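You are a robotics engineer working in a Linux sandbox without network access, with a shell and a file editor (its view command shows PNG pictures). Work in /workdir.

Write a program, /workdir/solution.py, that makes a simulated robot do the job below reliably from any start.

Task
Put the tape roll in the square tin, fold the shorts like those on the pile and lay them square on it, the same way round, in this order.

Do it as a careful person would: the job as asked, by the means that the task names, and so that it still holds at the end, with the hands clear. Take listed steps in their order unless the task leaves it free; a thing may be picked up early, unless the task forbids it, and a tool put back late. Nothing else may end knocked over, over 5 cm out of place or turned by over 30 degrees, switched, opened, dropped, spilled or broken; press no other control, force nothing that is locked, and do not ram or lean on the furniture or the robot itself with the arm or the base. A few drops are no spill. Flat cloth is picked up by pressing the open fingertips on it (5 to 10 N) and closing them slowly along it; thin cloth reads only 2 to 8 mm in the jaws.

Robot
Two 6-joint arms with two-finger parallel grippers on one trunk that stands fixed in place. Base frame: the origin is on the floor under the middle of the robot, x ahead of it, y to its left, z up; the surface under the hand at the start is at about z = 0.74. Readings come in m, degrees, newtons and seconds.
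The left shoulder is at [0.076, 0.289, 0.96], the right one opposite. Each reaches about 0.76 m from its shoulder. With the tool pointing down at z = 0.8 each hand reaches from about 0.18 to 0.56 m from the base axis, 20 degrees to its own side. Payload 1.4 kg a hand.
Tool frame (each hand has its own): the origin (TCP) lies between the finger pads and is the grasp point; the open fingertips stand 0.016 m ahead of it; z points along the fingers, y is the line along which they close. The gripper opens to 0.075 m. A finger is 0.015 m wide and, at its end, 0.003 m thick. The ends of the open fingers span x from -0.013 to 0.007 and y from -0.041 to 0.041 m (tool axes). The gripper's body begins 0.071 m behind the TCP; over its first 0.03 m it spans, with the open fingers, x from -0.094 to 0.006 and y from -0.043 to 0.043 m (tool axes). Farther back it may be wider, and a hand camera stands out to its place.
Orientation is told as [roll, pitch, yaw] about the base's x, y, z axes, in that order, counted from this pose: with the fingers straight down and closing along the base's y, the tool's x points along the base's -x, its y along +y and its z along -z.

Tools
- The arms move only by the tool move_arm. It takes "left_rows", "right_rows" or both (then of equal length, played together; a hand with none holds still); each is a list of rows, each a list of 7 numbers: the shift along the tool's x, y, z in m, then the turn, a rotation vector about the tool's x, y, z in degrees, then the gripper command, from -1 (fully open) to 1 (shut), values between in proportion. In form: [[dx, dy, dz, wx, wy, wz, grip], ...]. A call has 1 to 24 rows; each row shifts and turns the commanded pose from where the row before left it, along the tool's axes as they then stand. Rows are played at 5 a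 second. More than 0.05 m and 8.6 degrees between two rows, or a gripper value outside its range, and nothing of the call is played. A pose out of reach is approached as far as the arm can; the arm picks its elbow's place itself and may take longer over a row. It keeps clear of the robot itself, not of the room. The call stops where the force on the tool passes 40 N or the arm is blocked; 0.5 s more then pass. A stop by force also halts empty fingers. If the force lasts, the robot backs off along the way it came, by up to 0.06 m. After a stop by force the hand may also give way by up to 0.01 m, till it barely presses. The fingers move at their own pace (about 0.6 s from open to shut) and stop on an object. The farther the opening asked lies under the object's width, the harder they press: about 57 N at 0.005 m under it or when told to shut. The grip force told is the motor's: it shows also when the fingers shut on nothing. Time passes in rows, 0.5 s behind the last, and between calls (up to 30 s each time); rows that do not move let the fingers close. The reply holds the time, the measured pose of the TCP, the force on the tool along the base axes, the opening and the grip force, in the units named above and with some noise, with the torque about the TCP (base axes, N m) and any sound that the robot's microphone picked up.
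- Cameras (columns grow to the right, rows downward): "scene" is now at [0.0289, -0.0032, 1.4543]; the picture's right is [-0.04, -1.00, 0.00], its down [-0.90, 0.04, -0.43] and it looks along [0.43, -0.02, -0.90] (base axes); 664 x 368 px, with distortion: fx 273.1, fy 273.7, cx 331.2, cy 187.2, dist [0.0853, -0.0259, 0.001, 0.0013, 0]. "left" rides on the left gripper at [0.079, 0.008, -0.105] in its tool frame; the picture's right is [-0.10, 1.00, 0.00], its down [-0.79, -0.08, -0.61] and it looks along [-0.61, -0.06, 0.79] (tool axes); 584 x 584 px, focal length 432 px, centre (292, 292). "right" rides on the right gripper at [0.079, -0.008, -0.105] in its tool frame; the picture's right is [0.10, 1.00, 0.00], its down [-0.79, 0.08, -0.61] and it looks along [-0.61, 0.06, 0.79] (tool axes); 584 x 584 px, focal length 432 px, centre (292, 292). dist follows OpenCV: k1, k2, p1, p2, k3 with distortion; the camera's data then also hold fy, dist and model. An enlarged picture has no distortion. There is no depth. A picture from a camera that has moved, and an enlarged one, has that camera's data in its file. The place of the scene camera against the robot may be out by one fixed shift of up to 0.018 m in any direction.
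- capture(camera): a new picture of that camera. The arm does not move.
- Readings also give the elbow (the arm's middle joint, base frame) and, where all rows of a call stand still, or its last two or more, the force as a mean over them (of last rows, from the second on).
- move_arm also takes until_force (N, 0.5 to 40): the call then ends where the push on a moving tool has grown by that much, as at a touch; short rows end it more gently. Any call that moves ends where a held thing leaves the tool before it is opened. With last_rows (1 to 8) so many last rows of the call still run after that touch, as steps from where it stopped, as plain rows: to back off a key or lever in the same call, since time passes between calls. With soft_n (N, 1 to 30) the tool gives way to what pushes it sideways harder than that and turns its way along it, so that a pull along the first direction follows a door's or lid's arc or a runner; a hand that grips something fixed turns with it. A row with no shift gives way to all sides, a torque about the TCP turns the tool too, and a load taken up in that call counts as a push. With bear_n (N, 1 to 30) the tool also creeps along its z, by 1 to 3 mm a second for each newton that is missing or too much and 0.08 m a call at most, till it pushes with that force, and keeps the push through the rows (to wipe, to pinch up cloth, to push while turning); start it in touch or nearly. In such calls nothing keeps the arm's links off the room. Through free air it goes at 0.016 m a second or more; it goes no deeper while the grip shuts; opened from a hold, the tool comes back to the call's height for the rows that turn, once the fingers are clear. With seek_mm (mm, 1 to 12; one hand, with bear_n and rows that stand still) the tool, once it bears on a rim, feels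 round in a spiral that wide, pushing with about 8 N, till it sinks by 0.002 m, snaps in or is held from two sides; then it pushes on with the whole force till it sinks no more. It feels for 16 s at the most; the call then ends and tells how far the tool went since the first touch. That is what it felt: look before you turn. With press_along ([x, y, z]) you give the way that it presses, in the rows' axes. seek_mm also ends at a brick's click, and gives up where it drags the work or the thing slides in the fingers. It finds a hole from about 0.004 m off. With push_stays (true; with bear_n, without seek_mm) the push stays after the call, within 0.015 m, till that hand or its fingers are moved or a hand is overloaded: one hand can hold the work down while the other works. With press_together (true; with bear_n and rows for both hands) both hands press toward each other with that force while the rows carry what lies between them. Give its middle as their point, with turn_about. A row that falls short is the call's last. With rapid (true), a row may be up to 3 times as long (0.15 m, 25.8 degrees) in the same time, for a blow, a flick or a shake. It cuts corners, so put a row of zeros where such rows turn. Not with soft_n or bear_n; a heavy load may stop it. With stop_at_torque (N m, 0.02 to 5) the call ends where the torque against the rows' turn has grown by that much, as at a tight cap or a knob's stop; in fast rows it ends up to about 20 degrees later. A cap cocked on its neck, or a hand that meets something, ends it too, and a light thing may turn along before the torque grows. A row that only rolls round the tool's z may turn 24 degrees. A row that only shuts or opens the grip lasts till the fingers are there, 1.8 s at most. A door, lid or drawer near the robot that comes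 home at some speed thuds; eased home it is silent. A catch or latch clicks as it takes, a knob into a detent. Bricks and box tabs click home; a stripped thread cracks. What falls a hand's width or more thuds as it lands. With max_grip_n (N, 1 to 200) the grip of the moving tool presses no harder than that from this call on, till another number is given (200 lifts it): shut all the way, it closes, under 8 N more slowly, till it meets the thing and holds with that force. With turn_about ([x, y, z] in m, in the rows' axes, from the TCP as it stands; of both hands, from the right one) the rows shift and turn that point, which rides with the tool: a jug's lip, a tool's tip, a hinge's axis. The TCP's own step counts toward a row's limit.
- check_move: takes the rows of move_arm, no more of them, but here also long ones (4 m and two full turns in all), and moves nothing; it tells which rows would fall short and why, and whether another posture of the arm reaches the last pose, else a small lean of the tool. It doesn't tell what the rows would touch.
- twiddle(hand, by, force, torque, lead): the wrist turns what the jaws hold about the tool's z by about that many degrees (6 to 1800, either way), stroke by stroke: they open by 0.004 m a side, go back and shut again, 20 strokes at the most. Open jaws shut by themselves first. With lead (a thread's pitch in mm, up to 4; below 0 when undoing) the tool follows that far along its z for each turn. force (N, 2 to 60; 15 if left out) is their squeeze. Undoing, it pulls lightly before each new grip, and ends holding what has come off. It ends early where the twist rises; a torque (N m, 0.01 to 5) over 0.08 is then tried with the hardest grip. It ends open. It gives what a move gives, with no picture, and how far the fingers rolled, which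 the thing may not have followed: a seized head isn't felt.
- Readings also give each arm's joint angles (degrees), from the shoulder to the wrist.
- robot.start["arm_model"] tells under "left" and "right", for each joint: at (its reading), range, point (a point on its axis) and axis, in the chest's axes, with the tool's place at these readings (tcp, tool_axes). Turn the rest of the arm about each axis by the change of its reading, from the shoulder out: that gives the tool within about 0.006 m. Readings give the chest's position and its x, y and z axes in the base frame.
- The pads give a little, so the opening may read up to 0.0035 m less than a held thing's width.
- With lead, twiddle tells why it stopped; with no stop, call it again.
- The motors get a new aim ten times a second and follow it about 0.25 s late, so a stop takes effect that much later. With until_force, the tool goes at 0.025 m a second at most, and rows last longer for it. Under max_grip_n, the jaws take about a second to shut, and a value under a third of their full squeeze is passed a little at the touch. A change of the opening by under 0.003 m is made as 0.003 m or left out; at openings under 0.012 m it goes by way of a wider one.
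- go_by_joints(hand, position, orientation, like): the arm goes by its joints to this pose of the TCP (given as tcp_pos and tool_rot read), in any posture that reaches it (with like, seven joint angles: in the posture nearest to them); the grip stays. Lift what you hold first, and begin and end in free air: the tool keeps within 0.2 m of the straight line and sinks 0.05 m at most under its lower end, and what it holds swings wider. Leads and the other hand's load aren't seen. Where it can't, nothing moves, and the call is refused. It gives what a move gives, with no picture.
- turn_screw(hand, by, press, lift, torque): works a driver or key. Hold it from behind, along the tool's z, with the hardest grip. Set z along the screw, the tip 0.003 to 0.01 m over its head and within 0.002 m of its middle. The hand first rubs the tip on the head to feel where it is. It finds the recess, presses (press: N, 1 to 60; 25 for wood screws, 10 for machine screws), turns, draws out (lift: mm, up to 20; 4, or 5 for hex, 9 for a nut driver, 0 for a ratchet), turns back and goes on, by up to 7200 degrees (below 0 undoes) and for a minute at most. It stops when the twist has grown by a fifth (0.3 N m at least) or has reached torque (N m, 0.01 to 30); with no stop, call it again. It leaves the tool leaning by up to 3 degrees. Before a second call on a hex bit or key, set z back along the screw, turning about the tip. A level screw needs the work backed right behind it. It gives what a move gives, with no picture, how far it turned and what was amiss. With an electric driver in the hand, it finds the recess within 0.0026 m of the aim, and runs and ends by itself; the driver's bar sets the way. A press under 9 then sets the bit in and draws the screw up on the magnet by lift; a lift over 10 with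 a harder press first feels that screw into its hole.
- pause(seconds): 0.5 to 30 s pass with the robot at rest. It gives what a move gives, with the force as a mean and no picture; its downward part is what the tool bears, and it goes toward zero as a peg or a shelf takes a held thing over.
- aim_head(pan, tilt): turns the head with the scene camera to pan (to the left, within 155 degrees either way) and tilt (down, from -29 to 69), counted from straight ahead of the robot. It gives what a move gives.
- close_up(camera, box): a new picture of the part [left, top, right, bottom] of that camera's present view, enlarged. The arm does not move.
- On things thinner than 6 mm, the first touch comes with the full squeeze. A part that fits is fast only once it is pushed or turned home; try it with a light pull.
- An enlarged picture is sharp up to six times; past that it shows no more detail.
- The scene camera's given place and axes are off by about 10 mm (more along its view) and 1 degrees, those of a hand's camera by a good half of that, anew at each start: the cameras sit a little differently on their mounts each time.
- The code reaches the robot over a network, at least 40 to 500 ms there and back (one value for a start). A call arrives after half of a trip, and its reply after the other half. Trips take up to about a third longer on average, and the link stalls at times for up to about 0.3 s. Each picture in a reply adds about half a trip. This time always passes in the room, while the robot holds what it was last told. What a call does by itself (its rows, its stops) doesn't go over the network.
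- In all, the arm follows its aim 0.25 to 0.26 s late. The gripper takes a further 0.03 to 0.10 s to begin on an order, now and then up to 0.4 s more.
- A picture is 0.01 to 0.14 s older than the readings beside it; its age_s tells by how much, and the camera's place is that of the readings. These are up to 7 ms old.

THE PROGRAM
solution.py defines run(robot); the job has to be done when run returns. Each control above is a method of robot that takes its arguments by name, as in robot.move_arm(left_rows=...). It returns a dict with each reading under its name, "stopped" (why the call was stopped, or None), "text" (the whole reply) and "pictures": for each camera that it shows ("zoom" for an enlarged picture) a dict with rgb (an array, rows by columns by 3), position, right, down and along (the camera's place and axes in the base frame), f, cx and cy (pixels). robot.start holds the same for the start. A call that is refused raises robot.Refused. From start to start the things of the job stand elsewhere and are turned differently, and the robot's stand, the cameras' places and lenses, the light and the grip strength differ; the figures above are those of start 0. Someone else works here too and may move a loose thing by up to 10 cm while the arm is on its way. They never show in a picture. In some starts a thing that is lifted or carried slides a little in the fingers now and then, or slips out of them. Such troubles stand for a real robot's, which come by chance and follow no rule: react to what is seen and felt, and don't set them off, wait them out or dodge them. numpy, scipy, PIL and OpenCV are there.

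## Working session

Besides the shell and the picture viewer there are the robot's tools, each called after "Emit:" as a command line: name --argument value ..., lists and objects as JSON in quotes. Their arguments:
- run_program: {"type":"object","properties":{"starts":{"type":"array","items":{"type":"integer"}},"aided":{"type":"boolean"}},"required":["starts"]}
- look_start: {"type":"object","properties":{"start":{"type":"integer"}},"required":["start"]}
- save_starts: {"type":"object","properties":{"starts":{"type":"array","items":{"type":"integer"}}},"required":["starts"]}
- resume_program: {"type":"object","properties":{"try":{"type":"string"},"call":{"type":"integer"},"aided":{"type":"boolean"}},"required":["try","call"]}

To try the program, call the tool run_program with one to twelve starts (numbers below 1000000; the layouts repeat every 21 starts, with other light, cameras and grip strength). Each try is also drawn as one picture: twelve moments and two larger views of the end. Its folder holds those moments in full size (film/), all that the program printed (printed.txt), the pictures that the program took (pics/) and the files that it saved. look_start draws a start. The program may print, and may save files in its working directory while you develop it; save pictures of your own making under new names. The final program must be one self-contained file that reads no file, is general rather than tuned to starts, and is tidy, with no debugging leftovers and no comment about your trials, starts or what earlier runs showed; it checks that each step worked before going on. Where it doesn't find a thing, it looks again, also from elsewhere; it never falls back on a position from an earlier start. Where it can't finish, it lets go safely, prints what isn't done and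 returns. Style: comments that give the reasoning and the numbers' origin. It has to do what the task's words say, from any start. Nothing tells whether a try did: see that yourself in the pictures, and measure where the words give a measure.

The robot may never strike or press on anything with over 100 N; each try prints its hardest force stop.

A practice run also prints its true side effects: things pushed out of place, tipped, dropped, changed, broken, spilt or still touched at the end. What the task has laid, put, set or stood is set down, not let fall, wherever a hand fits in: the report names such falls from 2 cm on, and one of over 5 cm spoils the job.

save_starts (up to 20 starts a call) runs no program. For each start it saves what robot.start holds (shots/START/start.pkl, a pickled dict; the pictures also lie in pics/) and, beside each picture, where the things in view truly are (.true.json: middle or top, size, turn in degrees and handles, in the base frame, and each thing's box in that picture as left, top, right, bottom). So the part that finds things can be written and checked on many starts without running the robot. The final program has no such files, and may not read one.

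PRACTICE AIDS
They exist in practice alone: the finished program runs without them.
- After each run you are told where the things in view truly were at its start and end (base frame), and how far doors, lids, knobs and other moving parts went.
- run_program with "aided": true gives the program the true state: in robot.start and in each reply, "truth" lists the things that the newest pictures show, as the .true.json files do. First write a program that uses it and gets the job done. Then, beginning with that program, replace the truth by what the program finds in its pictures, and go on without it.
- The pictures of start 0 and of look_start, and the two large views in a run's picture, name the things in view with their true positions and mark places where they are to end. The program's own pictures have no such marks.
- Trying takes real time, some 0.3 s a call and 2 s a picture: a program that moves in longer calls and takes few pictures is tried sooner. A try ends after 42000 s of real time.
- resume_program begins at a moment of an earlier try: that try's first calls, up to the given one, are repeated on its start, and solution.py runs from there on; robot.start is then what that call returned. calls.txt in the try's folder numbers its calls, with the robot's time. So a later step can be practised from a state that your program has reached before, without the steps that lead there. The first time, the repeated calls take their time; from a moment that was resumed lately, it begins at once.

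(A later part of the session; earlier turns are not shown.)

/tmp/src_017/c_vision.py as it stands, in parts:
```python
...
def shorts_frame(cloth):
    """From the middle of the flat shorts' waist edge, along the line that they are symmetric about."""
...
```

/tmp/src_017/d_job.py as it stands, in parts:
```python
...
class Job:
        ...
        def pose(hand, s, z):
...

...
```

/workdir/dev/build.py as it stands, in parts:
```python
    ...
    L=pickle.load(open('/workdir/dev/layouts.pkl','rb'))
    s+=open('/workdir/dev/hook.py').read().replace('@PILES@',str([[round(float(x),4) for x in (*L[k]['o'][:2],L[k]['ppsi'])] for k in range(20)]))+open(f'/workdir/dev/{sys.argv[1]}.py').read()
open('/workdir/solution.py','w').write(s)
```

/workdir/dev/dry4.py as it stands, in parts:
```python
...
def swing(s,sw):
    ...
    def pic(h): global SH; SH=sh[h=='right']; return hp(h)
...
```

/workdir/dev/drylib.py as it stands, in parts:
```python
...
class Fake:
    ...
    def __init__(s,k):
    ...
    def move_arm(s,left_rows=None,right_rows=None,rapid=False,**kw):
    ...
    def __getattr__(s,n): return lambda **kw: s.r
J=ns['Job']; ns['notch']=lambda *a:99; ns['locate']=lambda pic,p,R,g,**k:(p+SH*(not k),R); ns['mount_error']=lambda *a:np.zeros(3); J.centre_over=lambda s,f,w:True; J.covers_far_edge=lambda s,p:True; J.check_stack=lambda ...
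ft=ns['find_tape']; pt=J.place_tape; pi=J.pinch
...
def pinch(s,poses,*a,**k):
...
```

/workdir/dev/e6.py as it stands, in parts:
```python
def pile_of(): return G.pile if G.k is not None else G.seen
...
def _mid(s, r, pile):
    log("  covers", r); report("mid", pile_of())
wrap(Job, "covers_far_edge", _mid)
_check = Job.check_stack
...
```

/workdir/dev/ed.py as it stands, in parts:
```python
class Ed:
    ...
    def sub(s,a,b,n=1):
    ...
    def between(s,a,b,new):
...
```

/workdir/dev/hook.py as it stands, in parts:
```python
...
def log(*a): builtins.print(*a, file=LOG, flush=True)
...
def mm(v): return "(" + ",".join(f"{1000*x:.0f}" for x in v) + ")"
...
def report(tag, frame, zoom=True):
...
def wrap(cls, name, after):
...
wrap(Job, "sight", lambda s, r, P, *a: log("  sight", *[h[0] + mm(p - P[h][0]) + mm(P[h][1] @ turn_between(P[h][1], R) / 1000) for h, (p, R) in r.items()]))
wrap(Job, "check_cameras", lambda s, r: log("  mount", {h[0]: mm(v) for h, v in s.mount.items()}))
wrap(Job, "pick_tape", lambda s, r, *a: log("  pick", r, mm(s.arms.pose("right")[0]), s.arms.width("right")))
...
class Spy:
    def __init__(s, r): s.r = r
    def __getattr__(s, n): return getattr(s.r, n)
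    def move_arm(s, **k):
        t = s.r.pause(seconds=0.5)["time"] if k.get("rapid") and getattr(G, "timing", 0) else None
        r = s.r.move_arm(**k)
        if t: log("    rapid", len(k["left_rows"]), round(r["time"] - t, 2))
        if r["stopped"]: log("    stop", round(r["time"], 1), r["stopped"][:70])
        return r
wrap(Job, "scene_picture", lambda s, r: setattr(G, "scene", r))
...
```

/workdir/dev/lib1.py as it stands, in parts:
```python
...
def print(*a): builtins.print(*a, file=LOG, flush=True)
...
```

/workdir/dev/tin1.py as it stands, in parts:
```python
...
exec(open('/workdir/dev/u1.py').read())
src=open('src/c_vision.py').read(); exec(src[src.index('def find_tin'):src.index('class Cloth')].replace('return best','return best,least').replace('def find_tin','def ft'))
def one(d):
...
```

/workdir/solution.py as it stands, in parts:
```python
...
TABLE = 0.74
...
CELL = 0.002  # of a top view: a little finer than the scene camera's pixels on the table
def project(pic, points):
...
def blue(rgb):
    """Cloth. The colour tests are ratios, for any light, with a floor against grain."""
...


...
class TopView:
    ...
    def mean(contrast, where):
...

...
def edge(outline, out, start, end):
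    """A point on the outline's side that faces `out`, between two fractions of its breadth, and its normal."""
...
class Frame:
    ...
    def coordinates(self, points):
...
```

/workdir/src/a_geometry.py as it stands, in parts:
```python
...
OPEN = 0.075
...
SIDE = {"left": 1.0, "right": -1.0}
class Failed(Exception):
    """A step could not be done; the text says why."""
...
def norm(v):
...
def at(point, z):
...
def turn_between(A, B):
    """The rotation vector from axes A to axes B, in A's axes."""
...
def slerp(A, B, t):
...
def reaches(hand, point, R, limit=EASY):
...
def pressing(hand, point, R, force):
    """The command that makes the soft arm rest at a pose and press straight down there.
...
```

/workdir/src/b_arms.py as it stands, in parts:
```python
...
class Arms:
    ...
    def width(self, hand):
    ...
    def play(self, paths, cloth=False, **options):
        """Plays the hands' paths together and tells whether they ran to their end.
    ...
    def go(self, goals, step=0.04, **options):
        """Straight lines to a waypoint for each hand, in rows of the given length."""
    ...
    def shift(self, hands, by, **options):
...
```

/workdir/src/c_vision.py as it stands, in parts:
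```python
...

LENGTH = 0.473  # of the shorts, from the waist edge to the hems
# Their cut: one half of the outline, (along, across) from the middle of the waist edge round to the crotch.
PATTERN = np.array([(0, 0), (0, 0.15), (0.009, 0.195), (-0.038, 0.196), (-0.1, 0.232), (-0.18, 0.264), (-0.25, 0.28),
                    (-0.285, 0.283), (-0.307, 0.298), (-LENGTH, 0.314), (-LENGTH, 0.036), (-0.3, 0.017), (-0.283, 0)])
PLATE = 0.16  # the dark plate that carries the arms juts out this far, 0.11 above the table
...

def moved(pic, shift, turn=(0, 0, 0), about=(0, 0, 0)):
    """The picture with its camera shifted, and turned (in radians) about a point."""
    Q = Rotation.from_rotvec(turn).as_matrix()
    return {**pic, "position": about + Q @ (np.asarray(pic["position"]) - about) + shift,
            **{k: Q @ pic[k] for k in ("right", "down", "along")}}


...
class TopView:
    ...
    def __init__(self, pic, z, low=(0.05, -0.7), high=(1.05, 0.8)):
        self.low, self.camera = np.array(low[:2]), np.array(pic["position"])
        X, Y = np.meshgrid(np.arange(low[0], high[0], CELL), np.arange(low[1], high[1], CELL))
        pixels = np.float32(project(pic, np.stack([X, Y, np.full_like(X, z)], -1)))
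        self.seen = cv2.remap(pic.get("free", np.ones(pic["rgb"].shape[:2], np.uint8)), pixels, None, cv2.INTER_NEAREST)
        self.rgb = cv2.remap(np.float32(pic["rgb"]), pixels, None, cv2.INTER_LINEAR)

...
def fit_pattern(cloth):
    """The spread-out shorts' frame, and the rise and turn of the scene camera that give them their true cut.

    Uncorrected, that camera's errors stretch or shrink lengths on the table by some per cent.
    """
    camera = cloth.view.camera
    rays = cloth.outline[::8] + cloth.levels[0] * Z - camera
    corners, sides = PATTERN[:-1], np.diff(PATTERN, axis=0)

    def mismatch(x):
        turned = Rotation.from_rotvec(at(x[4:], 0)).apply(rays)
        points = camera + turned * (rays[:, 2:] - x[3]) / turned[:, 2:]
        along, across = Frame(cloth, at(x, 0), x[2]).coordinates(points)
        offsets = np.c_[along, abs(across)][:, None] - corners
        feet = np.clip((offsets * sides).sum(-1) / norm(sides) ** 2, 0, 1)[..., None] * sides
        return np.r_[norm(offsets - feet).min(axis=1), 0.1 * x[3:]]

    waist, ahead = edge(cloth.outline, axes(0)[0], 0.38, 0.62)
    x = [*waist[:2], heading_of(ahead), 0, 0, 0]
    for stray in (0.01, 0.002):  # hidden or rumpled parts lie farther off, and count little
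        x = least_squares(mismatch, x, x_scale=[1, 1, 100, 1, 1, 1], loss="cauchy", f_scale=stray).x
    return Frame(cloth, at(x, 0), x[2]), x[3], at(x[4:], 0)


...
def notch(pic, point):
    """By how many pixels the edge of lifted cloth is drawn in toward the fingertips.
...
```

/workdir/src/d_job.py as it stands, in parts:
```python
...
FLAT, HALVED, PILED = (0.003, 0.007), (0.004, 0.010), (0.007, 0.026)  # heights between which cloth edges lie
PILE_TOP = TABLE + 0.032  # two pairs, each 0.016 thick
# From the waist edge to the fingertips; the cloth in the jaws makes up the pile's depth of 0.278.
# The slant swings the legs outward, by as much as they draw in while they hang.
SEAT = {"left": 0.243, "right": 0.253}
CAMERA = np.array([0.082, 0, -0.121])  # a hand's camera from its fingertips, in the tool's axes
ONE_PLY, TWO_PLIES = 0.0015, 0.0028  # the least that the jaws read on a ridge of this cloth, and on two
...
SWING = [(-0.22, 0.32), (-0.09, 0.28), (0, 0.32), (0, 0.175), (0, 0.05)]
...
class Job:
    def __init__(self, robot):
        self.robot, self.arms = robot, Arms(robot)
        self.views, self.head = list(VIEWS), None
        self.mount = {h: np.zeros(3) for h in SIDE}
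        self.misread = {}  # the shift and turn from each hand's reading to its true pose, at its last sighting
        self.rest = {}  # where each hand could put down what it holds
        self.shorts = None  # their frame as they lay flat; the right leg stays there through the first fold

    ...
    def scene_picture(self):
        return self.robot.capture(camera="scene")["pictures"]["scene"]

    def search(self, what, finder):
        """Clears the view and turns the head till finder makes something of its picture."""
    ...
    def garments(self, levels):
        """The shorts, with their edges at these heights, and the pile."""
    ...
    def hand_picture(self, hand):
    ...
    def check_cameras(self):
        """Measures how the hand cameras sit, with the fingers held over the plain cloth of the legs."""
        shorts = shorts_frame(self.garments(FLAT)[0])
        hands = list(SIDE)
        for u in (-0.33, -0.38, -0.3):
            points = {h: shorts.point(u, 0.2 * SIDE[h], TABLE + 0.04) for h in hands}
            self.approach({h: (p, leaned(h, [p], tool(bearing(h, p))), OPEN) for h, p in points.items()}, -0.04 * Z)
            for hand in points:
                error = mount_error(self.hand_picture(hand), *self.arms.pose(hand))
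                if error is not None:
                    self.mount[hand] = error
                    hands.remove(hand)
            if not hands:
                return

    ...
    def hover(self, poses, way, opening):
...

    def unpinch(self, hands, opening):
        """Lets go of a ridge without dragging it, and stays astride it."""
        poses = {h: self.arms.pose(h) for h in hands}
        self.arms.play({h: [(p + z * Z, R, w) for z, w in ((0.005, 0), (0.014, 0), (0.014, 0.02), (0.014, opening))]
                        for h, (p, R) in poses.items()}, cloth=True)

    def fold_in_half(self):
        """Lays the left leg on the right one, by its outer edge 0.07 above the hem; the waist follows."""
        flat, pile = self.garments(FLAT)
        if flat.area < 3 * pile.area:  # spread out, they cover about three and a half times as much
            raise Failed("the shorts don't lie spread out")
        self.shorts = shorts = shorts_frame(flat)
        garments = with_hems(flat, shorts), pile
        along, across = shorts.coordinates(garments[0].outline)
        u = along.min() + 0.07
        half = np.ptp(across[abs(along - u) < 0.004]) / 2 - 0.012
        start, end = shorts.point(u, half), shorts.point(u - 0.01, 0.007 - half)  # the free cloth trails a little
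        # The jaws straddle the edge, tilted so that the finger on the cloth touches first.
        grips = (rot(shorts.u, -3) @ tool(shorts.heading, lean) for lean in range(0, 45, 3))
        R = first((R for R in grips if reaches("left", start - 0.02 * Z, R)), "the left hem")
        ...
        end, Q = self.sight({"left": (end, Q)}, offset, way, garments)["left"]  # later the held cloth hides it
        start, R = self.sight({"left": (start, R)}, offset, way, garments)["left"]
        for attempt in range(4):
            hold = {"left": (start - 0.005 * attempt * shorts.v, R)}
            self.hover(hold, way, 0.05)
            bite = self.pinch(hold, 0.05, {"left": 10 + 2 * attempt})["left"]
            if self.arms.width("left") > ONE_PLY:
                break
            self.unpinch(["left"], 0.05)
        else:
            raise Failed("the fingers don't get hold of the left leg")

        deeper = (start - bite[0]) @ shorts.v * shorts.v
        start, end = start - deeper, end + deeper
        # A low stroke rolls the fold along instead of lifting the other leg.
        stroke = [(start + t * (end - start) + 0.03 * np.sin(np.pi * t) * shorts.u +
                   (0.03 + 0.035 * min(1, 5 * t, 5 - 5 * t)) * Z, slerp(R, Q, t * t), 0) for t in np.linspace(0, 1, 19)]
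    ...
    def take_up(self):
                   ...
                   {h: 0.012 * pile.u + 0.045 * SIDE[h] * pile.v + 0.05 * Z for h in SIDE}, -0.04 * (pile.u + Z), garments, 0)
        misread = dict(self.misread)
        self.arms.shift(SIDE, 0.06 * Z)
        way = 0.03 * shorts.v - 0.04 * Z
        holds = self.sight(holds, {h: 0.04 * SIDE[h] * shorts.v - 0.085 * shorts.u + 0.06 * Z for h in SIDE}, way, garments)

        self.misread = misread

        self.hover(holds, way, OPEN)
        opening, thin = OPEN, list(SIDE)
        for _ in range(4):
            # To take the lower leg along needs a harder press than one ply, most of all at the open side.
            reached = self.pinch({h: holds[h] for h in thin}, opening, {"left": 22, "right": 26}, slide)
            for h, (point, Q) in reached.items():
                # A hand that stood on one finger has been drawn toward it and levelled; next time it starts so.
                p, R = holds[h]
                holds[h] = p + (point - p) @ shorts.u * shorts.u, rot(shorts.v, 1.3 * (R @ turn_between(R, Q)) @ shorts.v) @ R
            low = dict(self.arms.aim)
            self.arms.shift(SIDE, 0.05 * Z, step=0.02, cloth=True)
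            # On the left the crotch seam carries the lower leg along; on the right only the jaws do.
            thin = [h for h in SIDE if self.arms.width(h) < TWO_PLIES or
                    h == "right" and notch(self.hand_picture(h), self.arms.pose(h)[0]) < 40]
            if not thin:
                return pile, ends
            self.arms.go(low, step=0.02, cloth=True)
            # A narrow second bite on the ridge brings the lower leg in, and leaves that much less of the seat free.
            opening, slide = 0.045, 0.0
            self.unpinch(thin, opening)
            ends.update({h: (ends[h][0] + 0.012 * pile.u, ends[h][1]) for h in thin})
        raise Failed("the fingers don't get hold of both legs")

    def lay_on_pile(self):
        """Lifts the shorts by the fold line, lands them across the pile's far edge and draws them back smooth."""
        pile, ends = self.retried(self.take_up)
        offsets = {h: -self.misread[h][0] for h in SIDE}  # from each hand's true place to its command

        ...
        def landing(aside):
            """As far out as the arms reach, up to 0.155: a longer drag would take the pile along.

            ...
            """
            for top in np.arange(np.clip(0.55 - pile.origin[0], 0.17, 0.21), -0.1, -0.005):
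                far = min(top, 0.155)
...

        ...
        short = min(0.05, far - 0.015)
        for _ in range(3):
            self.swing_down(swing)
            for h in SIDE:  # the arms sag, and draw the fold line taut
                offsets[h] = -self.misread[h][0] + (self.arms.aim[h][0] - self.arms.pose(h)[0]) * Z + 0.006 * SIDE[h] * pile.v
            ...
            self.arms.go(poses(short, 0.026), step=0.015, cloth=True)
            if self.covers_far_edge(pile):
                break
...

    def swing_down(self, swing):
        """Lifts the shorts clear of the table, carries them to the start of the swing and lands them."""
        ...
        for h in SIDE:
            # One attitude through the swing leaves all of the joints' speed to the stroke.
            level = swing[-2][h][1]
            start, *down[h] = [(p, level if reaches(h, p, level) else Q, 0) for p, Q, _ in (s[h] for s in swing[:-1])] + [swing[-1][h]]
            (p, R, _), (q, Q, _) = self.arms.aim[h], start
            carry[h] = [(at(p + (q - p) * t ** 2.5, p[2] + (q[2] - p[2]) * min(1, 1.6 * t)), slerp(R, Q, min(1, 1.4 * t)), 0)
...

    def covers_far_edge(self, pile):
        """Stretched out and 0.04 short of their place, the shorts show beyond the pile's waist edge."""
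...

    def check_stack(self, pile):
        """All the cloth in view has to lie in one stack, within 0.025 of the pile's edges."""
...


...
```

```bash
cd /workdir; cat dev/ed.py; cat > /tmp/p2.py <<'E'
exec(open('dev/ed.py').read())
e=Ed('src/c_vision.py')
e.sub("LENGTH = 0.473","LENGTH = 0.47")
e.sub("(-0.285, 0.283), (-0.307, 0.298), (-LENGTH, 0.314), (-LENGTH, 0.036), (-0.3, 0.017), (-0.283, 0)])","(-0.283, 0.283), (-0.305, 0.298), (-LENGTH, 0.314), (-LENGTH, 0.036), (-0.298, 0.017), (-0.281, 0)])")
e=Ed('src/d_job.py')
e.sub('SEAT = {"left": 0.243, "right": 0.253}','SEAT = {"left": 0.233, "right": 0.238}')
e.sub('''        self.mount = {h: np.zeros(3) for h in SIDE}
''','''        self.mount = {h: np.zeros(3) for h in SIDE}
        self.scene_error = 0.0, np.zeros(3)  # the scene camera's true rise, and its turn in its own axes
''')
e.sub('''        return self.robot.capture(camera="scene")["pictures"]["scene"]
''','''        pic = self.robot.capture(camera="scene")["pictures"]["scene"]
        rise, turn = self.scene_error
        return moved(pic, rise * Z, turn @ camera_axes(pic), pic["position"])
''')
e.sub('''        """Measures how the hand cameras sit, with the fingers held over the plain cloth of the legs."""
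        shorts = shorts_frame(self.garments(FLAT)[0])
''','''        """Measures how the scene camera sits, and the hands' cameras with the fingers over the plain cloth of the legs."""
        shorts, rise, turn = fit_pattern(self.garments(FLAT)[0])
        self.scene_error = self.scene_error[0] + rise, self.scene_error[1] + camera_axes(shorts.cloth.view.pic) @ turn
''')
e.sub("self.shorts = shorts = shorts_frame(flat)","self.shorts = shorts = fit_pattern(flat)[0]")
s=open('src/d_job.py').read()
a=s.index("        self.hover(holds, way, OPEN)\n        opening, thin"); b=s.index('        raise Failed("the fingers don\'t get hold of both legs")')
s=s[:a]+'''        self.hover(holds, way, OPEN)
        thin = list(SIDE)
        for aside in ((0, 0), (-0.009, 0), (0.005, 0.008), (-0.004, -0.006)):  # a bite at the same spot fails the same way
            bites = {h: (holds[h][0] + aside @ np.array([shorts.u, shorts.v]), holds[h][1]) for h in thin}
            # To take the lower leg along needs a harder press than one ply, most of all at the open side.
            reached = self.pinch(bites, OPEN, {"left": 22, "right": 26}, slide)
            low = dict(self.arms.aim)
            self.arms.shift(SIDE, 0.05 * Z, step=0.02, cloth=True)
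            # On the left the crotch seam carries the lower leg along; on the right only the jaws do.
            thin = [h for h in SIDE if self.arms.width(h) < TWO_PLIES or
                    h == "right" and notch(self.hand_picture(h), self.arms.pose(h)[0]) < 40]
            if not thin:
                return pile, ends
            self.arms.go(low, step=0.02, cloth=True)
            self.unpinch({h: holds[h][0] for h in thin}, OPEN)
'''+s[b:]
a=s.index("    def unpinch"); b=s.index("    def fold_in_half")
s=s[:a]+'''    def unpinch(self, points, opening):
        """Undoes a pinch that began at these points: the opening fingers smooth the ridge out again, and lift off."""
        paths = {}
        for h, point in points.items():
            p, R = self.arms.pose(h)
            back = (point - p) @ R[:, 1] * at(R[:, 1], 0)
            paths[h] = [(*pressing(h, p + t * back, R, 5), t * opening) for t in np.linspace(0, 1, 8)]
            paths[h] += [(p + back + z * Z, R, opening) for z in (0, 0.012, 0.025, 0.025)]
        self.arms.play(paths, cloth=True)

'''+s[b:]
s=s.replace('self.unpinch(["left"], 0.05)','self.unpinch({"left": start}, 0.05)')
s=s.replace("reached = self.pinch(bites,","self.pinch(bites,")
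a=s.index("            # One attitude through the swing"); b=s.index("            (p, R, _), (q, Q, _) = self.arms.aim[h], start")
s=s[:a]+'''            # A row that turned by 25 degrees would be cut in two and go at half the speed, so the hand
            # keeps one attitude where it can, and else keeps near to that at the top of the swing.
            points, attitudes, _ = map(list, zip(*(waypoints[h] for waypoints in swing)))
            attitudes[:3] = [attitudes[3] if reaches(h, p, attitudes[3]) else Q for p, Q in zip(points, attitudes[:3])]
            for i, j in ((2, 1), (1, 0), (2, 3), (3, 4)):
                attitudes[j] = slerp(attitudes[i], attitudes[j], 21 / max(21, norm(turn_between(attitudes[i], attitudes[j]))))
            start, *down[h] = [(p, R, 0) for p, R in zip(points, attitudes)]
'''+s[b:]
open('src/d_job.py','w').write(s)
e=Ed('src/c_vision.py')
e.sub('''self.low, self.camera = np.array(low[:2]), np.array(pic["position"])''','''self.pic, self.low = pic, np.array(low[:2])''')
e.sub("camera = cloth.view.camera",'camera = cloth.view.pic["position"]')
e.sub('''def moved(pic,''','''def camera_axes(pic):
    return np.array([pic["right"], pic["down"], pic["along"]])


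def moved(pic,''')
E
python /tmp/p2.py; sed -i "s/ns\['shorts_frame'\](\(max(.*key=lambda c:c.area)\))/ns['fit_pattern'](\1)[0]/" dev/dry2.py dev/dry4.py dev/drylib.py; python dev/build.py; python dev/dry4.py 029 | cut -c1-150 | grep -A2 -E "153|155"; python dev/dry4.py 023 | awk '/^runs/{print} /^ /{print "   ", $0}' | sed -E 's/^ +([lr]) .*(\[[0-9, ]+\] \[[0-9, ]+\])$/\1 \2/' | paste - - -
```

```text
class Ed:
    def __init__(s,p): s.p=p; s.s=open(p).read()
    def sub(s,a,b,n=1):
        assert s.s.count(a)==n,(s.s.count(a),a)
        s.s=s.s.replace(a,b); open(s.p,'w').write(s.s)
    def between(s,a,b,new):
        i=s.s.index(a); j=s.s.index(b,i); s.s=s.s[:i]+new+s.s[j:]; open(s.p,'w').write(s.s)
runs/029_start153 6
   l [ 14 11 -11 -1 -14 1] [ 8 14 -26 4 -6 0] [ 1 8 8 -8 -2 1] [ 0 16 -13 5 -1 1] [460, 501, 491, 505] [0, 8, 8, 8]
   r [ 14 23 -23 4 -7 1] [ 6 22 -46 28 -2 -1] [ 0 3 28 -31 0 0] [ 2 11 4 -8 -9 0] [394, 493, 441, 433] [9, 5, 0, 9]
runs/029_start155 8
   l [ 12 22 -26 4 -12 0] [ 5 21 -43 15 -2 -2] [ 1 8 12 -13 -3 2] [ -1 14 -12 9 3 -2] [432, 505, 491, 505] [0, 7, 7, 11]
   r [ 6 28 -30 1 -9 -5] [ 5 21 -39 15 -16 -16] [ -4 11 4 -11 15 16] [ 4 12 -4 6 -14 -19] [410, 491, 485, 491] [6, 21, 21, 21]
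runs/023_start147 0	l [444, 505, 491, 505] [0, 9, 9, 13]	r [348, 434, 383, 399] [3, 0, 0, 10]
runs/023_start148 1	l [446, 505, 491, 496] [0, 14, 14, 9]	r [336, 431, 367, 371] [0, 0, 0, 10]
runs/023_start153 6	l [461, 501, 491, 505] [0, 8, 8, 8]	r [392, 491, 439, 430] [9, 5, 0, 9]
runs/023_start154 7	l [449, 505, 496, 505] [0, 15, 15, 8]	r [402, 491, 476, 488] [0, 5, 5, 10]
runs/023_start156 9	l [492, 490, 490, 489] [0, 17, 17, 10]	r [332, 425, 352, 319] [12, 4, 0, 10]
runs/023_start159 12	l [420, 505, 491, 505] [0, 6, 6, 14]	r [285, 381, 328, 340] [0, 0, 0, 10]
runs/023_start160 13	l [482, 505, 491, 491] [0, 13, 13, 8]	r [408, 485, 437, 415] [9, 1, 3, 9]
runs/023_start161 14	l [463, 505, 491, 491] [0, 12, 12, 8]	r [399, 483, 427, 433] [5, 0, 0, 10]
runs/023_start162 15	l [455, 505, 491, 505] [0, 8, 8, 10]	r [317, 416, 356, 352] [12, 6, 0, 10]
runs/023_start163 16	l [460, 496, 491, 490] [0, 18, 18, 8]	r [295, 381, 312, 318] [5, 0, 0, 10]
runs/023_start164 17	l [457, 496, 491, 491] [0, 15, 15, 8]	r [320, 407, 345, 351] [2, 0, 0, 10]
runs/023_start166 19	l [430, 505, 491, 501] [0, 10, 10, 9]	r [409, 491, 475, 488] [0, 10, 10, 10]
```

```bash
cd /workdir; cat > /tmp/p3.py <<'E'
exec(open('dev/ed.py').read())
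e=Ed('src/d_job.py')
e.between("    def covers_far_edge","    def check_stack",'''    def waist_offset(self, pile):
        """How far to the left of the pile's waistband that of the shorts lies, or None if they landed in a heap.

        Stretched out and 0.05 short of their place, they show beyond the pile's waist edge.
        """
        pic = self.scene_picture()
        along, across = pile.coordinates(pile.cloth.outline)
        beyond = along[abs(across + WAIST / 2) < 0.04].max() + 0.01
        line = np.arange(-0.17, 0.17, CELL)
        pixels = project(pic, [pile.point(beyond, v - WAIST / 2, TABLE + PILED[1]) for v in line])
        cloth = line[map_coordinates(blue(pic["rgb"]), pixels.T[::-1], order=0) > 0]
        return cloth.mean() if len(cloth) * CELL > 0.85 * WAIST else None

''')
e.sub("            if self.covers_far_edge(pile):","            if self.waist_offset(pile) is not None:")
e.sub('''PILE_TOP = ''','''WAIST = 0.195  # the breadth of the folded waistband
PILE_TOP = ''')
e=Ed('dev/e6.py')
e.sub('wrap(Job, "covers_far_edge", _mid)','wrap(Job, "waist_offset", _mid)')
e.sub('log("  covers", r); report("mid", pile_of())','log("  waist", r and round(r * 1000)); report("mid", pile_of())')
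e=Ed('dev/hook.py')
e.between('        t = s.r.pause(seconds=0.5)','        if r["stopped"]','''        r = s.r.move_arm(**k)
        if getattr(s, "t", 0) and k.get("rapid"): log("    rapid", len(k["left_rows"]), round(r["time"] - s.t, 2))
        s.t = 0
''')
e.sub("    def __init__(s, r): s.r = r\n","    def __init__(s, r): s.r = r; s.t = 0\n    def pause(s, **k):\n        r = s.r.pause(**k); s.t = r['time'] * (r['time'] > 5); return r\n")
e.sub('''log("  mount", {h[0]''','''log("  mount", round(s.scene_error[0] * 1000), np.degrees(s.scene_error[1]).round(1), {h[0]''')
E
python /tmp/p3.py; sed -i 's/J.covers_far_edge=lambda s,p:True/J.waist_offset=lambda s,p:0.0/' dev/dry2.py dev/drylib.py
python - <<'E'
import re,textwrap
s=open('/workdir/src/d_job.py').read(); a=s.index("    def lay_on_pile"); b=s.index("    def swing_down"); f=textwrap.dedent(s[a:b])
f=f.replace("    for _ in range(3):\n        self.swing_down(swing)\n",'''    a0 = aside
    for aside, roll, back in ((a0, 0, 0), (a0, 0.01, 0), (0 if a0 else -0.02, 0, 0), (a0, 0, 0.025)):
        offsets.update({h: -self.misread[h][0] for h in SIDE}); SWING[:2] = [(-0.22 - 1.2 * back, 0.32), (-0.09 - 0.8 * back, 0.28)]
        far, swing = landing(aside); short = min(0.05, far - 0.015); log("variant", aside, roll, back, round(far, 3))
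        self.swing_down([{h: (p - SIDE[h] * roll * Z, R, 0) for h, (p, R, _) in w.items()} for w in swing])
        log("sag", *[mm(self.arms.pose(h)[0] - self.arms.aim[h][0]) for h in SIDE])
''').replace("        if self.waist_offset(pile) is not None:\n            break\n","        self.waist_offset(pile)\n").replace("np.clip(0.55 - pile.origin[0], 0.17, 0.21)","np.clip(0.33 - SWING[0][0] - pile.origin[0], 0.17, 0.24)")
open('/workdir/dev/e9.py','w').write(open('/workdir/dev/e6.py').read()+f+"\nJob.lay_on_pile = lay_on_pile\n")
E
python dev/build.py; python dev/dry2.py "0,0,0" 0 3 6 8 9 12 13 19; python dev/build.py e9; python -m py_compile solution.py
```

```text
0 t 108 calls 50 0  
3 t 110 calls 50 0  
6 t 105 calls 50 0  
8 t 107 calls 50 0  
9 t 110 calls 50 0  
12 t 104 calls 50 0  
13 t 109 calls 50 0  
19 t 105 calls 50 0  
```

Emit:
run_program --starts '[168,171,172,174,176,177,178,180,181,182,184,187]' --aided true

```text
start 168: the program ran to its end; ended at 178 s after 121 calls; force stops 0; side effects: none; picture: runs/030_start168/film.png
truly, at the start (base frame, m): tape roll middle [0.384, -0.188, 0.749], turned -75.0 degrees; tin top [0.383, -0.368, 0.744], turned -93.0 degrees; blue work shorts middle [0.534, 0.186, 0.743], its own corners (two of the hem, then the upper outer ends) [[0.312, 0.514, 0.747], [0.281, -0.119, 0.746], [0.765, -0.025, 0.747], [0.784, 0.368, 0.751]], the middle of its top edge [0.776, 0.174, 0.742], 100% lying open; square tin middle [0.383, -0.368, 0.755], turned -93.0 degrees
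truly, at the end (base frame, m): tape roll middle [0.382, -0.372, 0.753], turned -147.0 degrees; tin top [0.383, -0.368, 0.744], turned -93.0 degrees; blue work shorts middle [0.663, -0.301, 0.782], its own corners (two of the hem, then the upper outer ends) [[0.724, -0.448, 0.773], [0.752, -0.486, 0.76], [0.822, -0.341, 0.773], [0.808, -0.324, 0.79]], the middle of its top edge [0.795, -0.147, 0.785], 32% lying open; square tin middle [0.383, -0.368, 0.755], turned -93.0 degrees

start 171: the program ran to its end; ended at 199 s after 110 calls; force stops 0; side effects: none; picture: runs/030_start171/film.png
truly, at the start (base frame, m): tape roll middle [0.3, -0.24, 0.749], turned 80.0 degrees; tin top [0.298, -0.38, 0.744], turned -93.0 degrees; blue work shorts middle [0.451, 0.173, 0.743], its own corners (two of the hem, then the upper outer ends) [[0.231, 0.503, 0.747], [0.197, -0.131, 0.746], [0.682, -0.038, 0.747], [0.703, 0.354, 0.751]], the middle of its top edge [0.693, 0.16, 0.742], 100% lying open; square tin middle [0.298, -0.38, 0.755], turned -93.0 degrees; folded work shorts middle [0.597, -0.317, 0.764], turned -87.0 degrees; folded work shorts middle [0.592, -0.326, 0.748], turned -89.0 degrees
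truly, at the end (base frame, m): tape roll middle [0.299, -0.377, 0.753], turned 22.0 degrees; tin top [0.298, -0.38, 0.744], turned -93.0 degrees; blue work shorts middle [0.596, -0.3, 0.782], its own corners (two of the hem, then the upper outer ends) [[0.669, -0.456, 0.771], [0.683, -0.462, 0.778], [0.749, -0.364, 0.771], [0.731, -0.352, 0.79]], the middle of its top edge [0.742, -0.17, 0.791], 31% lying open; square tin middle [0.298, -0.38, 0.755], turned -93.0 degrees

start 172: the program ran to its end; ended at 166 s after 114 calls; force stops 1, the hardest at 89 N; side effects: none; picture: runs/030_start172/film.png
truly, at the start (base frame, m): tape roll middle [0.391, -0.118, 0.749], turned 75.0 degrees; tin top [0.367, -0.285, 0.744], turned -93.0 degrees; blue work shorts middle [0.524, 0.266, 0.743], its own corners (two of the hem, then the upper outer ends) [[0.306, 0.597, 0.747], [0.267, -0.036, 0.746], [0.753, 0.053, 0.747], [0.777, 0.446, 0.751]], the middle of its top edge [0.766, 0.251, 0.742], 100% lying open; square tin middle [0.367, -0.285, 0.755], turned -93.0 degrees; folded work shorts middle [0.665, -0.221, 0.764], turned -102.0 degrees; folded work shorts middle [0.658, -0.224, 0.748], turned -104.0 degrees
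truly, at the end (base frame, m): tape roll middle [0.367, -0.296, 0.753], turned 84.0 degrees; tin top [0.367, -0.285, 0.744], turned -93.0 degrees; blue work shorts middle [0.668, -0.189, 0.782], its own corners (two of the hem, then the upper outer ends) [[0.685, -0.374, 0.774], [0.709, -0.375, 0.781], [0.817, -0.275, 0.77], [0.796, -0.265, 0.791]], the middle of its top edge [0.84, -0.086, 0.795], 32% lying open

start 174: the program ran to its end; ended at 196 s after 123 calls; force stops 0; side effects: none; picture: runs/030_start174/film.png
truly, at the start (base frame, m): tape roll middle [0.341, -0.273, 0.749], turned 86.0 degrees; tin top [0.435, -0.395, 0.744], turned -88.0 degrees; blue work shorts middle [0.534, 0.17, 0.743], its own corners (two of the hem, then the upper outer ends) [[0.283, 0.477, 0.747], [0.31, -0.157, 0.746], [0.784, -0.018, 0.747], [0.767, 0.375, 0.751]], the middle of its top edge [0.776, 0.18, 0.742], 100% lying open; square tin middle [0.435, -0.395, 0.755], turned -88.0 degrees; folded work shorts middle [0.683, -0.323, 0.764], turned -74.0 degrees; folded work shorts middle [0.68, -0.328, 0.748], turned -77.0 degrees
truly, at the end (base frame, m): tape roll middle [0.437, -0.389, 0.753], turned 63.0 degrees; tin top [0.435, -0.395, 0.744], turned -88.0 degrees; blue work shorts middle [0.673, -0.295, 0.783], its own corners (two of the hem, then the upper outer ends) [[0.72, -0.415, 0.774], [0.785, -0.424, 0.778], [0.847, -0.292, 0.762], [0.827, -0.283, 0.791]], the middle of its top edge [0.784, -0.14, 0.808], 31% lying open; square tin middle [0.435, -0.395, 0.755], turned -88.0 degrees
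Not done: fold the shorts across and lay them square on the pile. Reason: the shorts stand out past the pile by 3 cm

start 176: the program ran to its end; ended at 175 s after 129 calls; force stops 0; side effects: none; picture: runs/030_start176/film.png
truly, at the start (base frame, m): tape roll middle [0.397, -0.056, 0.749], turned 12.0 degrees; tin top [0.491, -0.241, 0.744], turned -76.0 degrees; blue work shorts middle [0.477, 0.333, 0.743], its own corners (two of the hem, then the upper outer ends) [[0.171, 0.584, 0.747], [0.322, -0.032, 0.746], [0.759, 0.198, 0.747], [0.665, 0.579, 0.751]], the middle of its top edge [0.712, 0.39, 0.742], 100% lying open; square tin middle [0.491, -0.241, 0.755], turned -76.0 degrees
truly, at the end (base frame, m): tape roll middle [0.488, -0.248, 0.753], turned -22.0 degrees; tin top [0.491, -0.241, 0.744], turned -76.0 degrees; blue work shorts middle [0.738, -0.072, 0.782], its own corners (two of the hem, then the upper outer ends) [[0.799, -0.204, 0.773], [0.839, -0.222, 0.776], [0.907, -0.074, 0.772], [0.888, -0.089, 0.786]], the middle of its top edge [0.843, 0.096, 0.799], 31% lying open

start 177: the program ran to its end; ended at 53 s after 30 calls; force stops 0; side effects: none; picture: runs/030_start177/film.png
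truly, at the start (base frame, m): tape roll middle [0.24, -0.218, 0.749], turned -35.0 degrees; tin top [0.25, -0.324, 0.744], turned -4.0 degrees; blue work shorts middle [0.425, 0.165, 0.743], its own corners (two of the hem, then the upper outer ends) [[0.2, 0.491, 0.747], [0.174, -0.143, 0.746], [0.658, -0.043, 0.747], [0.673, 0.349, 0.751]], the middle of its top edge [0.666, 0.155, 0.742], 100% lying open; square tin middle [0.25, -0.324, 0.755], turned -4.0 degrees; folded work shorts middle [0.508, -0.341, 0.764], turned -79.0 degrees; folded work shorts middle [0.504, -0.346, 0.748], turned -81.0 degrees
truly, at the end (base frame, m): tape roll middle [0.184, -0.206, 0.749], turned -36.0 degrees; tin top [0.25, -0.324, 0.744], turned -4.0 degrees; blue work shorts middle [0.425, 0.165, 0.743], its own corners (two of the hem, then the upper outer ends) [[0.2, 0.491, 0.747], [0.174, -0.143, 0.746], [0.658, -0.043, 0.747], [0.673, 0.349, 0.751]], the middle of its top edge [0.666, 0.155, 0.742], 100% lying open; square tin middle [0.25, -0.324, 0.755], turned -4.0 degrees
Not done: put the tape roll in the tin; fold one leg of the shorts over the other; fold the shorts across and lay them square on the pile. Reason: can't see the tape roll and the tin

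start 178: the program ran to its end; ended at 204 s after 123 calls; force stops 0; side effects: none; picture: runs/030_start178/film.png
truly, at the start (base frame, m): tape roll middle [0.368, -0.15, 0.749], turned -148.0 degrees; tin top [0.363, -0.29, 0.744], turned -92.0 degrees; blue work shorts middle [0.509, 0.264, 0.743], its own corners (two of the hem, then the upper outer ends) [[0.284, 0.591, 0.747], [0.258, -0.043, 0.746], [0.742, 0.056, 0.747], [0.757, 0.449, 0.751]], the middle of its top edge [0.75, 0.254, 0.742], 100% lying open; square tin middle [0.363, -0.29, 0.755], turned -92.0 degrees; folded work shorts middle [0.617, -0.246, 0.764], turned -84.0 degrees; folded work shorts middle [0.612, -0.254, 0.748], turned -86.0 degrees
truly, at the end (base frame, m): tape roll middle [0.363, -0.293, 0.753], turned -131.0 degrees; tin top [0.363, -0.29, 0.744], turned -92.0 degrees; blue work shorts middle [0.608, -0.22, 0.781], its own corners (two of the hem, then the upper outer ends) [[0.693, -0.389, 0.773], [0.715, -0.376, 0.78], [0.774, -0.241, 0.771], [0.755, -0.257, 0.785]], the middle of its top edge [0.732, -0.067, 0.795], 32% lying open; square tin middle [0.363, -0.29, 0.755], turned -92.0 degrees

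start 180: the program ran to its end; ended at 178 s after 117 calls; force stops 0; side effects: none; picture: runs/030_start180/film.png
truly, at the start (base frame, m): tape roll middle [0.346, -0.155, 0.749], turned 104.0 degrees; tin top [0.469, -0.322, 0.744], turned -85.0 degrees; blue work shorts middle [0.543, 0.247, 0.743], its own corners (two of the hem, then the upper outer ends) [[0.278, 0.542, 0.747], [0.334, -0.09, 0.746], [0.801, 0.07, 0.747], [0.766, 0.462, 0.751]], the middle of its top edge [0.784, 0.268, 0.742], 100% lying open; square tin middle [0.469, -0.322, 0.755], turned -85.0 degrees
truly, at the end (base frame, m): tape roll middle [0.47, -0.323, 0.753], turned 37.0 degrees; tin top [0.469, -0.322, 0.744], turned -85.0 degrees; blue work shorts middle [0.697, -0.185, 0.79], its own corners (two of the hem, then the upper outer ends) [[0.664, -0.36, 0.773], [0.685, -0.37, 0.789], [0.783, -0.269, 0.774], [0.795, -0.276, 0.785]], the middle of its top edge [0.863, -0.1, 0.783], 24% lying open

start 181: the program ran to its end; ended at 376 s after 210 calls; force stops 0; side effects: none; picture: runs/030_start181/film.png
truly, at the start (base frame, m): tape roll middle [0.353, -0.149, 0.749], turned -175.0 degrees; tin top [0.352, -0.365, 0.744], turned -85.0 degrees; blue work shorts middle [0.431, 0.203, 0.743], its own corners (two of the hem, then the upper outer ends) [[0.169, 0.501, 0.747], [0.219, -0.132, 0.746], [0.688, 0.024, 0.747], [0.656, 0.416, 0.751]], the middle of its top edge [0.672, 0.222, 0.742], 100% lying open; square tin middle [0.352, -0.365, 0.755], turned -85.0 degrees; folded work shorts middle [0.61, -0.281, 0.764], turned -69.0 degrees; folded work shorts middle [0.605, -0.285, 0.748], turned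 -72.0 degrees
truly, at the end (base frame, m): tape roll middle [0.351, -0.373, 0.753], turned 157.0 degrees; tin top [0.354, -0.366, 0.744], turned -86.0 degrees; blue work shorts middle [0.466, 0.074, 0.753], its own corners (two of the hem, then the upper outer ends) [[0.405, -0.079, 0.742], [0.219, -0.034, 0.746], [0.673, 0.039, 0.744], [0.65, 0.018, 0.749]], the middle of its top edge [0.639, 0.208, 0.767], 41% lying open; square tin middle [0.354, -0.366, 0.755], turned -86.0 degrees
Not done: fold the shorts across and lay them square on the pile. Reason: the fingers don't get hold of both legs

start 182: the program ran to its end; ended at 187 s after 124 calls; force stops 0; side effects: none; picture: runs/030_start182/film.png
truly, at the start (base frame, m): tape roll middle [0.359, -0.195, 0.749], turned -102.0 degrees; tin top [0.397, -0.326, 0.744], turned -90.0 degrees; blue work shorts middle [0.52, 0.234, 0.743], its own corners (two of the hem, then the upper outer ends) [[0.282, 0.551, 0.747], [0.282, -0.083, 0.746], [0.762, 0.035, 0.747], [0.761, 0.428, 0.751]], the middle of its top edge [0.762, 0.234, 0.742], 100% lying open; square tin middle [0.397, -0.326, 0.755], turned -90.0 degrees; folded work shorts middle [0.636, -0.265, 0.764], turned -80.0 degrees; folded work shorts middle [0.633, -0.272, 0.748], turned -82.0 degrees
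truly, at the end (base frame, m): tape roll middle [0.395, -0.33, 0.753], turned -109.0 degrees; tin top [0.397, -0.326, 0.744], turned -90.0 degrees; blue work shorts middle [0.622, -0.245, 0.782], its own corners (two of the hem, then the upper outer ends) [[0.725, -0.382, 0.773], [0.739, -0.395, 0.778], [0.778, -0.259, 0.774], [0.759, -0.267, 0.789]], the middle of its top edge [0.72, -0.082, 0.794], 31% lying open; square tin middle [0.397, -0.326, 0.755], turned -90.0 degrees

start 184: the program ran to its end; ended at 182 s after 119 calls; force stops 0; side effects: none; picture: runs/030_start184/film.png
truly, at the start (base frame, m): tape roll middle [0.304, -0.264, 0.749], turned 5.0 degrees; tin top [0.284, -0.401, 0.744], turned -94.0 degrees; blue work shorts middle [0.449, 0.148, 0.743], its own corners (two of the hem, then the upper outer ends) [[0.236, 0.483, 0.747], [0.188, -0.15, 0.746], [0.675, -0.068, 0.747], [0.704, 0.324, 0.751]], the middle of its top edge [0.69, 0.13, 0.742], 100% lying open; square tin middle [0.284, -0.401, 0.755], turned -94.0 degrees; folded work shorts middle [0.541, -0.319, 0.764], turned -93.0 degrees; folded work shorts middle [0.532, -0.333, 0.748], turned -96.0 degrees
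truly, at the end (base frame, m): tape roll middle [0.286, -0.402, 0.753], turned 24.0 degrees; tin top [0.284, -0.401, 0.744], turned -94.0 degrees; blue work shorts middle [0.533, -0.294, 0.781], its own corners (two of the hem, then the upper outer ends) [[0.587, -0.453, 0.773], [0.591, -0.486, 0.778], [0.694, -0.339, 0.772], [0.673, -0.348, 0.789]], the middle of its top edge [0.679, -0.158, 0.793], 32% lying open; square tin middle [0.284, -0.401, 0.755], turned -94.0 degrees

start 187: the program ran to its end; ended at 216 s after 139 calls; force stops 0; side effects: none; picture: runs/030_start187/film.png
truly, at the start (base frame, m): tape roll middle [0.459, -0.12, 0.749], turned 123.0 degrees; tin top [0.455, -0.255, 0.744], turned -85.0 degrees; blue work shorts middle [0.532, 0.313, 0.743], its own corners (two of the hem, then the upper outer ends) [[0.268, 0.609, 0.747], [0.321, -0.023, 0.746], [0.789, 0.135, 0.747], [0.756, 0.527, 0.751]], the middle of its top edge [0.773, 0.333, 0.742], 100% lying open; square tin middle [0.455, -0.255, 0.755], turned -85.0 degrees; front end shield middle [0.601, -0.795, 0.754], turned -85.0 degrees
truly, at the end (base frame, m): tape roll middle [0.454, -0.258, 0.753], turned 129.0 degrees; tin top [0.455, -0.255, 0.744], turned -85.0 degrees; blue work shorts middle [0.775, -0.088, 0.782], its own corners (two of the hem, then the upper outer ends) [[0.827, -0.258, 0.774], [0.842, -0.267, 0.769], [0.935, -0.142, 0.768], [0.923, -0.11, 0.794]], the middle of its top edge [0.911, 0.056, 0.779], 32% lying open
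```

```bash
cd /workdir; cat > dev/var.py <<'E'
import glob,sys,re
for d in sorted(glob.glob(f'runs/{sys.argv[1]}_start*')):
    log=open(d+'/log.txt').read(); print('==',d[-3:],'L'+log.split()[1],'notch',re.findall(r'notch ([-\d]+)',log))
    def c(m): 
        v={n:(float(x),float(y)) for n,x,y in re.findall(r'(\w+)\(([-\d.]+),([-\d.]+)',m)}
        return 'H(%.0f/%.0f,%.1f/%.1f) W(%.1f/%.1f, c %.1f)'%(v['HL'][0],v['HR'][0],v['HL'][1],v['HR'][1],v['N'][0],v['WR'][0],(v['N'][1]+v['WR'][1])/2+9.5)
    for b in log.split('variant')[1:]:
        m=re.search(r'\nmid (.*?) top',b); g=lambda p:' '.join(re.findall(p,b)[:1])
        print(' ',b.split('\n')[0],'|',g(r'rapid (.*)'),'|',g(r'waist (.*)'),m and c(m.group(1)))
    m=re.search(r'\nend (.*?) top',log); print('  end',m and c(m.group(1)))
E
python dev/var.py 030; grep -h -E "stop|PLAY" runs/030_start172/log.txt | cut -c1-250; grep -n -B6 -A3 "PLAY" runs/030_start172/log.txt | cut -c1-200|head -30
```

```text
== 168 L0 notch ['81']
   0.0 0 0 0.085 | 4 1.4 | 15 H(18/21,-26.9/-29.9) W(30.1/29.9, c 1.8)
   0.0 0.01 0 0.085 | 4 1.6 | 13 H(20/22,-27.0/-29.9) W(30.4/30.5, c 1.7)
   -0.02 0 0 0.065 | 4 1.4 | 0 H(18/20,-28.3/-31.6) W(28.2/28.8, c 0.3)
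   0.0 0 0.025 0.085 | 4 1.5 | 15 H(20/22,-26.7/-29.9) W(29.8/29.6, c 1.8)
  end H(17/20,-27.6/-31.5) W(25.8/27.5, c 1.9)
== 171 L3 notch ['128']
   -0.03 0 0 0.13 | 4 1.8 | -21 H(20/22,-29.7/-30.4) W(31.9/30.5, c -2.6)
   -0.03 0.01 0 0.13 | 4 1.8 | -12 H(22/24,-28.1/-28.9) W(32.4/31.8, c -1.3)
   0 0 0 0.155 | 4 1.6 | -12 H(22/24,-27.1/-29.0) W(32.2/31.0, c -1.6)
   -0.03 0 0.025 0.13 | 4 1.7 | -12 H(22/24,-27.6/-29.0) W(32.2/31.4, c -1.2)
  end H(20/21,-29.3/-29.9) W(28.4/28.0, c -1.3)
== 172 L4 notch ['51']
   -0.03 0 0 0.12 | 4 1.6 | -1 H(21/24,-30.4/-30.4) W(31.8/32.3, c 0.1)
   -0.03 0.01 0 0.12 | 4 1.8 | 1 H(21/24,-30.5/-30.5) W(32.1/32.8, c 0.3)
   0 0 0 0.13 | 4 1.5 | 7 H(22/24,-29.1/-29.3) W(31.9/32.5, c 1.2)
   -0.03 0 0.025 0.12 | 4 1.9 | -7 H(19/22,-31.2/-31.5) W(31.6/30.7, c -1.0)
  end H(18/21,-30.1/-29.7) W(27.8/29.2, c 1.2)
== 174 L6 notch ['77']
   0.0 0 0 0.085 | 4 2.1 | 34 H(14/19,-26.6/-25.5) W(27.3/30.0, c 4.3)
   0.0 0.01 0 0.085 | 4 1.7 | 33 H(14/22,-24.1/-24.4) W(29.0/31.5, c 4.7)
   -0.02 0 0 0.05 | 4 1.8 | 7 H(11/18,-27.3/-28.2) W(27.2/29.5, c 1.4)
   0.0 0 0.025 0.085 | 4 1.8 | 28 H(15/23,-23.8/-25.1) W(30.7/32.5, c 3.7)
  end H(14/20,-24.7/-27.3) W(27.8/29.7, c 1.4)
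== 176 L8 notch ['103']
   -0.03 0 0 0.14 | 4 1.4 | -7 H(15/20,-28.5/-30.5) W(31.3/32.4, c 0.9)
   -0.03 0.01 0 0.14 | 4 1.5 | -9 H(18/22,-27.2/-30.0) W(31.6/32.4, c 0.7)
   0 0 0 0.155 | 4 1.5 | -1 H(16/22,-25.5/-27.8) W(31.4/32.4, c 1.5)
   -0.03 0 0.025 0.14 | 4 1.5 | -11 H(17/22,-27.3/-29.4) W(31.3/32.2, c 0.7)
  end H(16/19,-27.7/-30.3) W(26.5/28.9, c 1.1)
== 177 L9 notch []
  end None
== 178 L10 notch ['101']
   -0.03 0 0 0.155 | 4 1.6 | 13 H(22/25,-29.5/-28.5) W(31.3/31.9, c 1.5)
   -0.03 0.01 0 0.155 | 4 1.7 | 11 H(22/25,-29.7/-28.7) W(31.7/32.2, c 1.3)
   0 0 0 0.155 | 4 2.0 | 15 H(22/25,-28.6/-28.1) W(31.2/32.1, c 2.1)
   -0.03 0 0.025 0.155 | 4 1.6 | 15 H(22/25,-28.8/-28.1) W(31.1/32.3, c 2.1)
  end H(19/21,-30.3/-29.3) W(26.7/28.8, c 1.8)
== 180 L12 notch ['72']
   0.0 0 0 0.055 | 4 1.6 | 20 H(16/19,-29.7/-30.3) W(25.5/26.0, c 1.9)
   0.0 0.01 0 0.055 | 4 1.6 | None H(12/14,-30.6/-31.7) W(23.9/20.7, c -0.8)
   -0.02 0 0 0.045 | 4 1.6 | -3 H(16/18,-31.3/-32.1) W(25.7/26.0, c 0.1)
   0.0 0 0.025 0.055 | 4 1.7 | None H(10/12,-29.6/-29.9) W(21.9/18.6, c 1.0)
  end H(10/12,-29.7/-30.1) W(21.9/18.6, c 0.9)
== 181 L13 notch ['4', '-5', '1', '13', '15', '0', '11', '12', '20', '-3', '8']
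  end None
== 182 L14 notch ['88']
   -0.03 0 0 0.155 | 4 1.5 | 2 H(23/25,-28.8/-29.3) W(29.9/30.5, c 1.2)
   -0.03 0.01 0 0.155 | 4 1.7 | -2 H(22/24,-28.6/-29.5) W(30.2/30.8, c 0.7)
   0 0 0 0.155 | 4 1.6 | 1 H(23/25,-27.3/-29.2) W(30.1/30.7, c 1.3)
   -0.03 0 0.025 0.155 | 4 1.5 | -2 H(23/25,-27.6/-29.5) W(30.0/30.7, c 1.1)
  end H(20/21,-28.5/-30.0) W(24.8/27.3, c 1.4)
== 184 L16 notch ['158']
   -0.03 0 0 0.155 | 4 1.5 | 11 H(22/23,-28.3/-31.0) W(31.5/32.3, c 1.5)
   -0.03 0.01 0 0.155 | 4 1.7 | 9 H(22/23,-28.6/-31.4) W(31.5/32.4, c 1.5)
   0 0 0 0.155 | 4 1.4 | 10 H(22/23,-28.0/-31.0) W(31.3/32.1, c 1.5)
   -0.03 0 0.025 0.155 | 4 1.5 | 8 H(22/23,-28.1/-31.3) W(31.4/32.4, c 1.3)
  end H(19/19,-28.3/-31.6) W(26.1/28.6, c 2.1)
== 187 L19 notch ['73']
   0.0 0 0 0.115 | 4 1.6 | -8 H(12/15,-29.6/-31.5) W(30.3/26.9, c -2.4)
   0.0 0.01 0 0.115 | 4 1.5 | -8 H(18/20,-30.6/-31.3) W(31.4/31.8, c -0.6)
   -0.02 0 0 0.105 | 4 1.8 | -8 H(19/20,-31.0/-31.3) W(31.0/31.8, c -1.0)
   0.0 0 0.025 0.115 | 4 1.8 | 1 H(18/20,-30.0/-30.4) W(31.5/31.4, c -0.3)
  end H(17/18,-30.0/-30.9) W(27.0/28.3, c 0.4)
    stop 126.5 stopped in row 4 (left hand): the force on the tool passed its limit a
  PLAY failed 126.5 stopped in row 4 (left hand): the force on the tool passed its limit at 89 N (the readings are from after the stop); the commanded pose is now the measured one []
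27-sag (-3,-4,-11) (-9,6,-9)
28-  waist -1
29-mid HL(21.2,-30.4,1.2) HR(23.6,-30.4,1.9) WR(32.3,-18.6,0.4) WL(30.9,-18.0,2.4) N(31.8,-0.2,3.4) top 0.823 0.3 w (61,49)
30-variant -0.03 0.01 0 0.12
31-    rapid 4 1.8
32-    stop 126.5 stopped in row 4 (left hand): the force on the tool passed its limit a
33:  PLAY failed 126.5 stopped in row 4 (left hand): the force on the tool passed its limit at 89 N (the readings are from after the stop); the commanded pose is now the measured one []
34-landed (155,-50) (61,49)
35-sag (0,0,0) (0,0,0)
36-  waist 1
```

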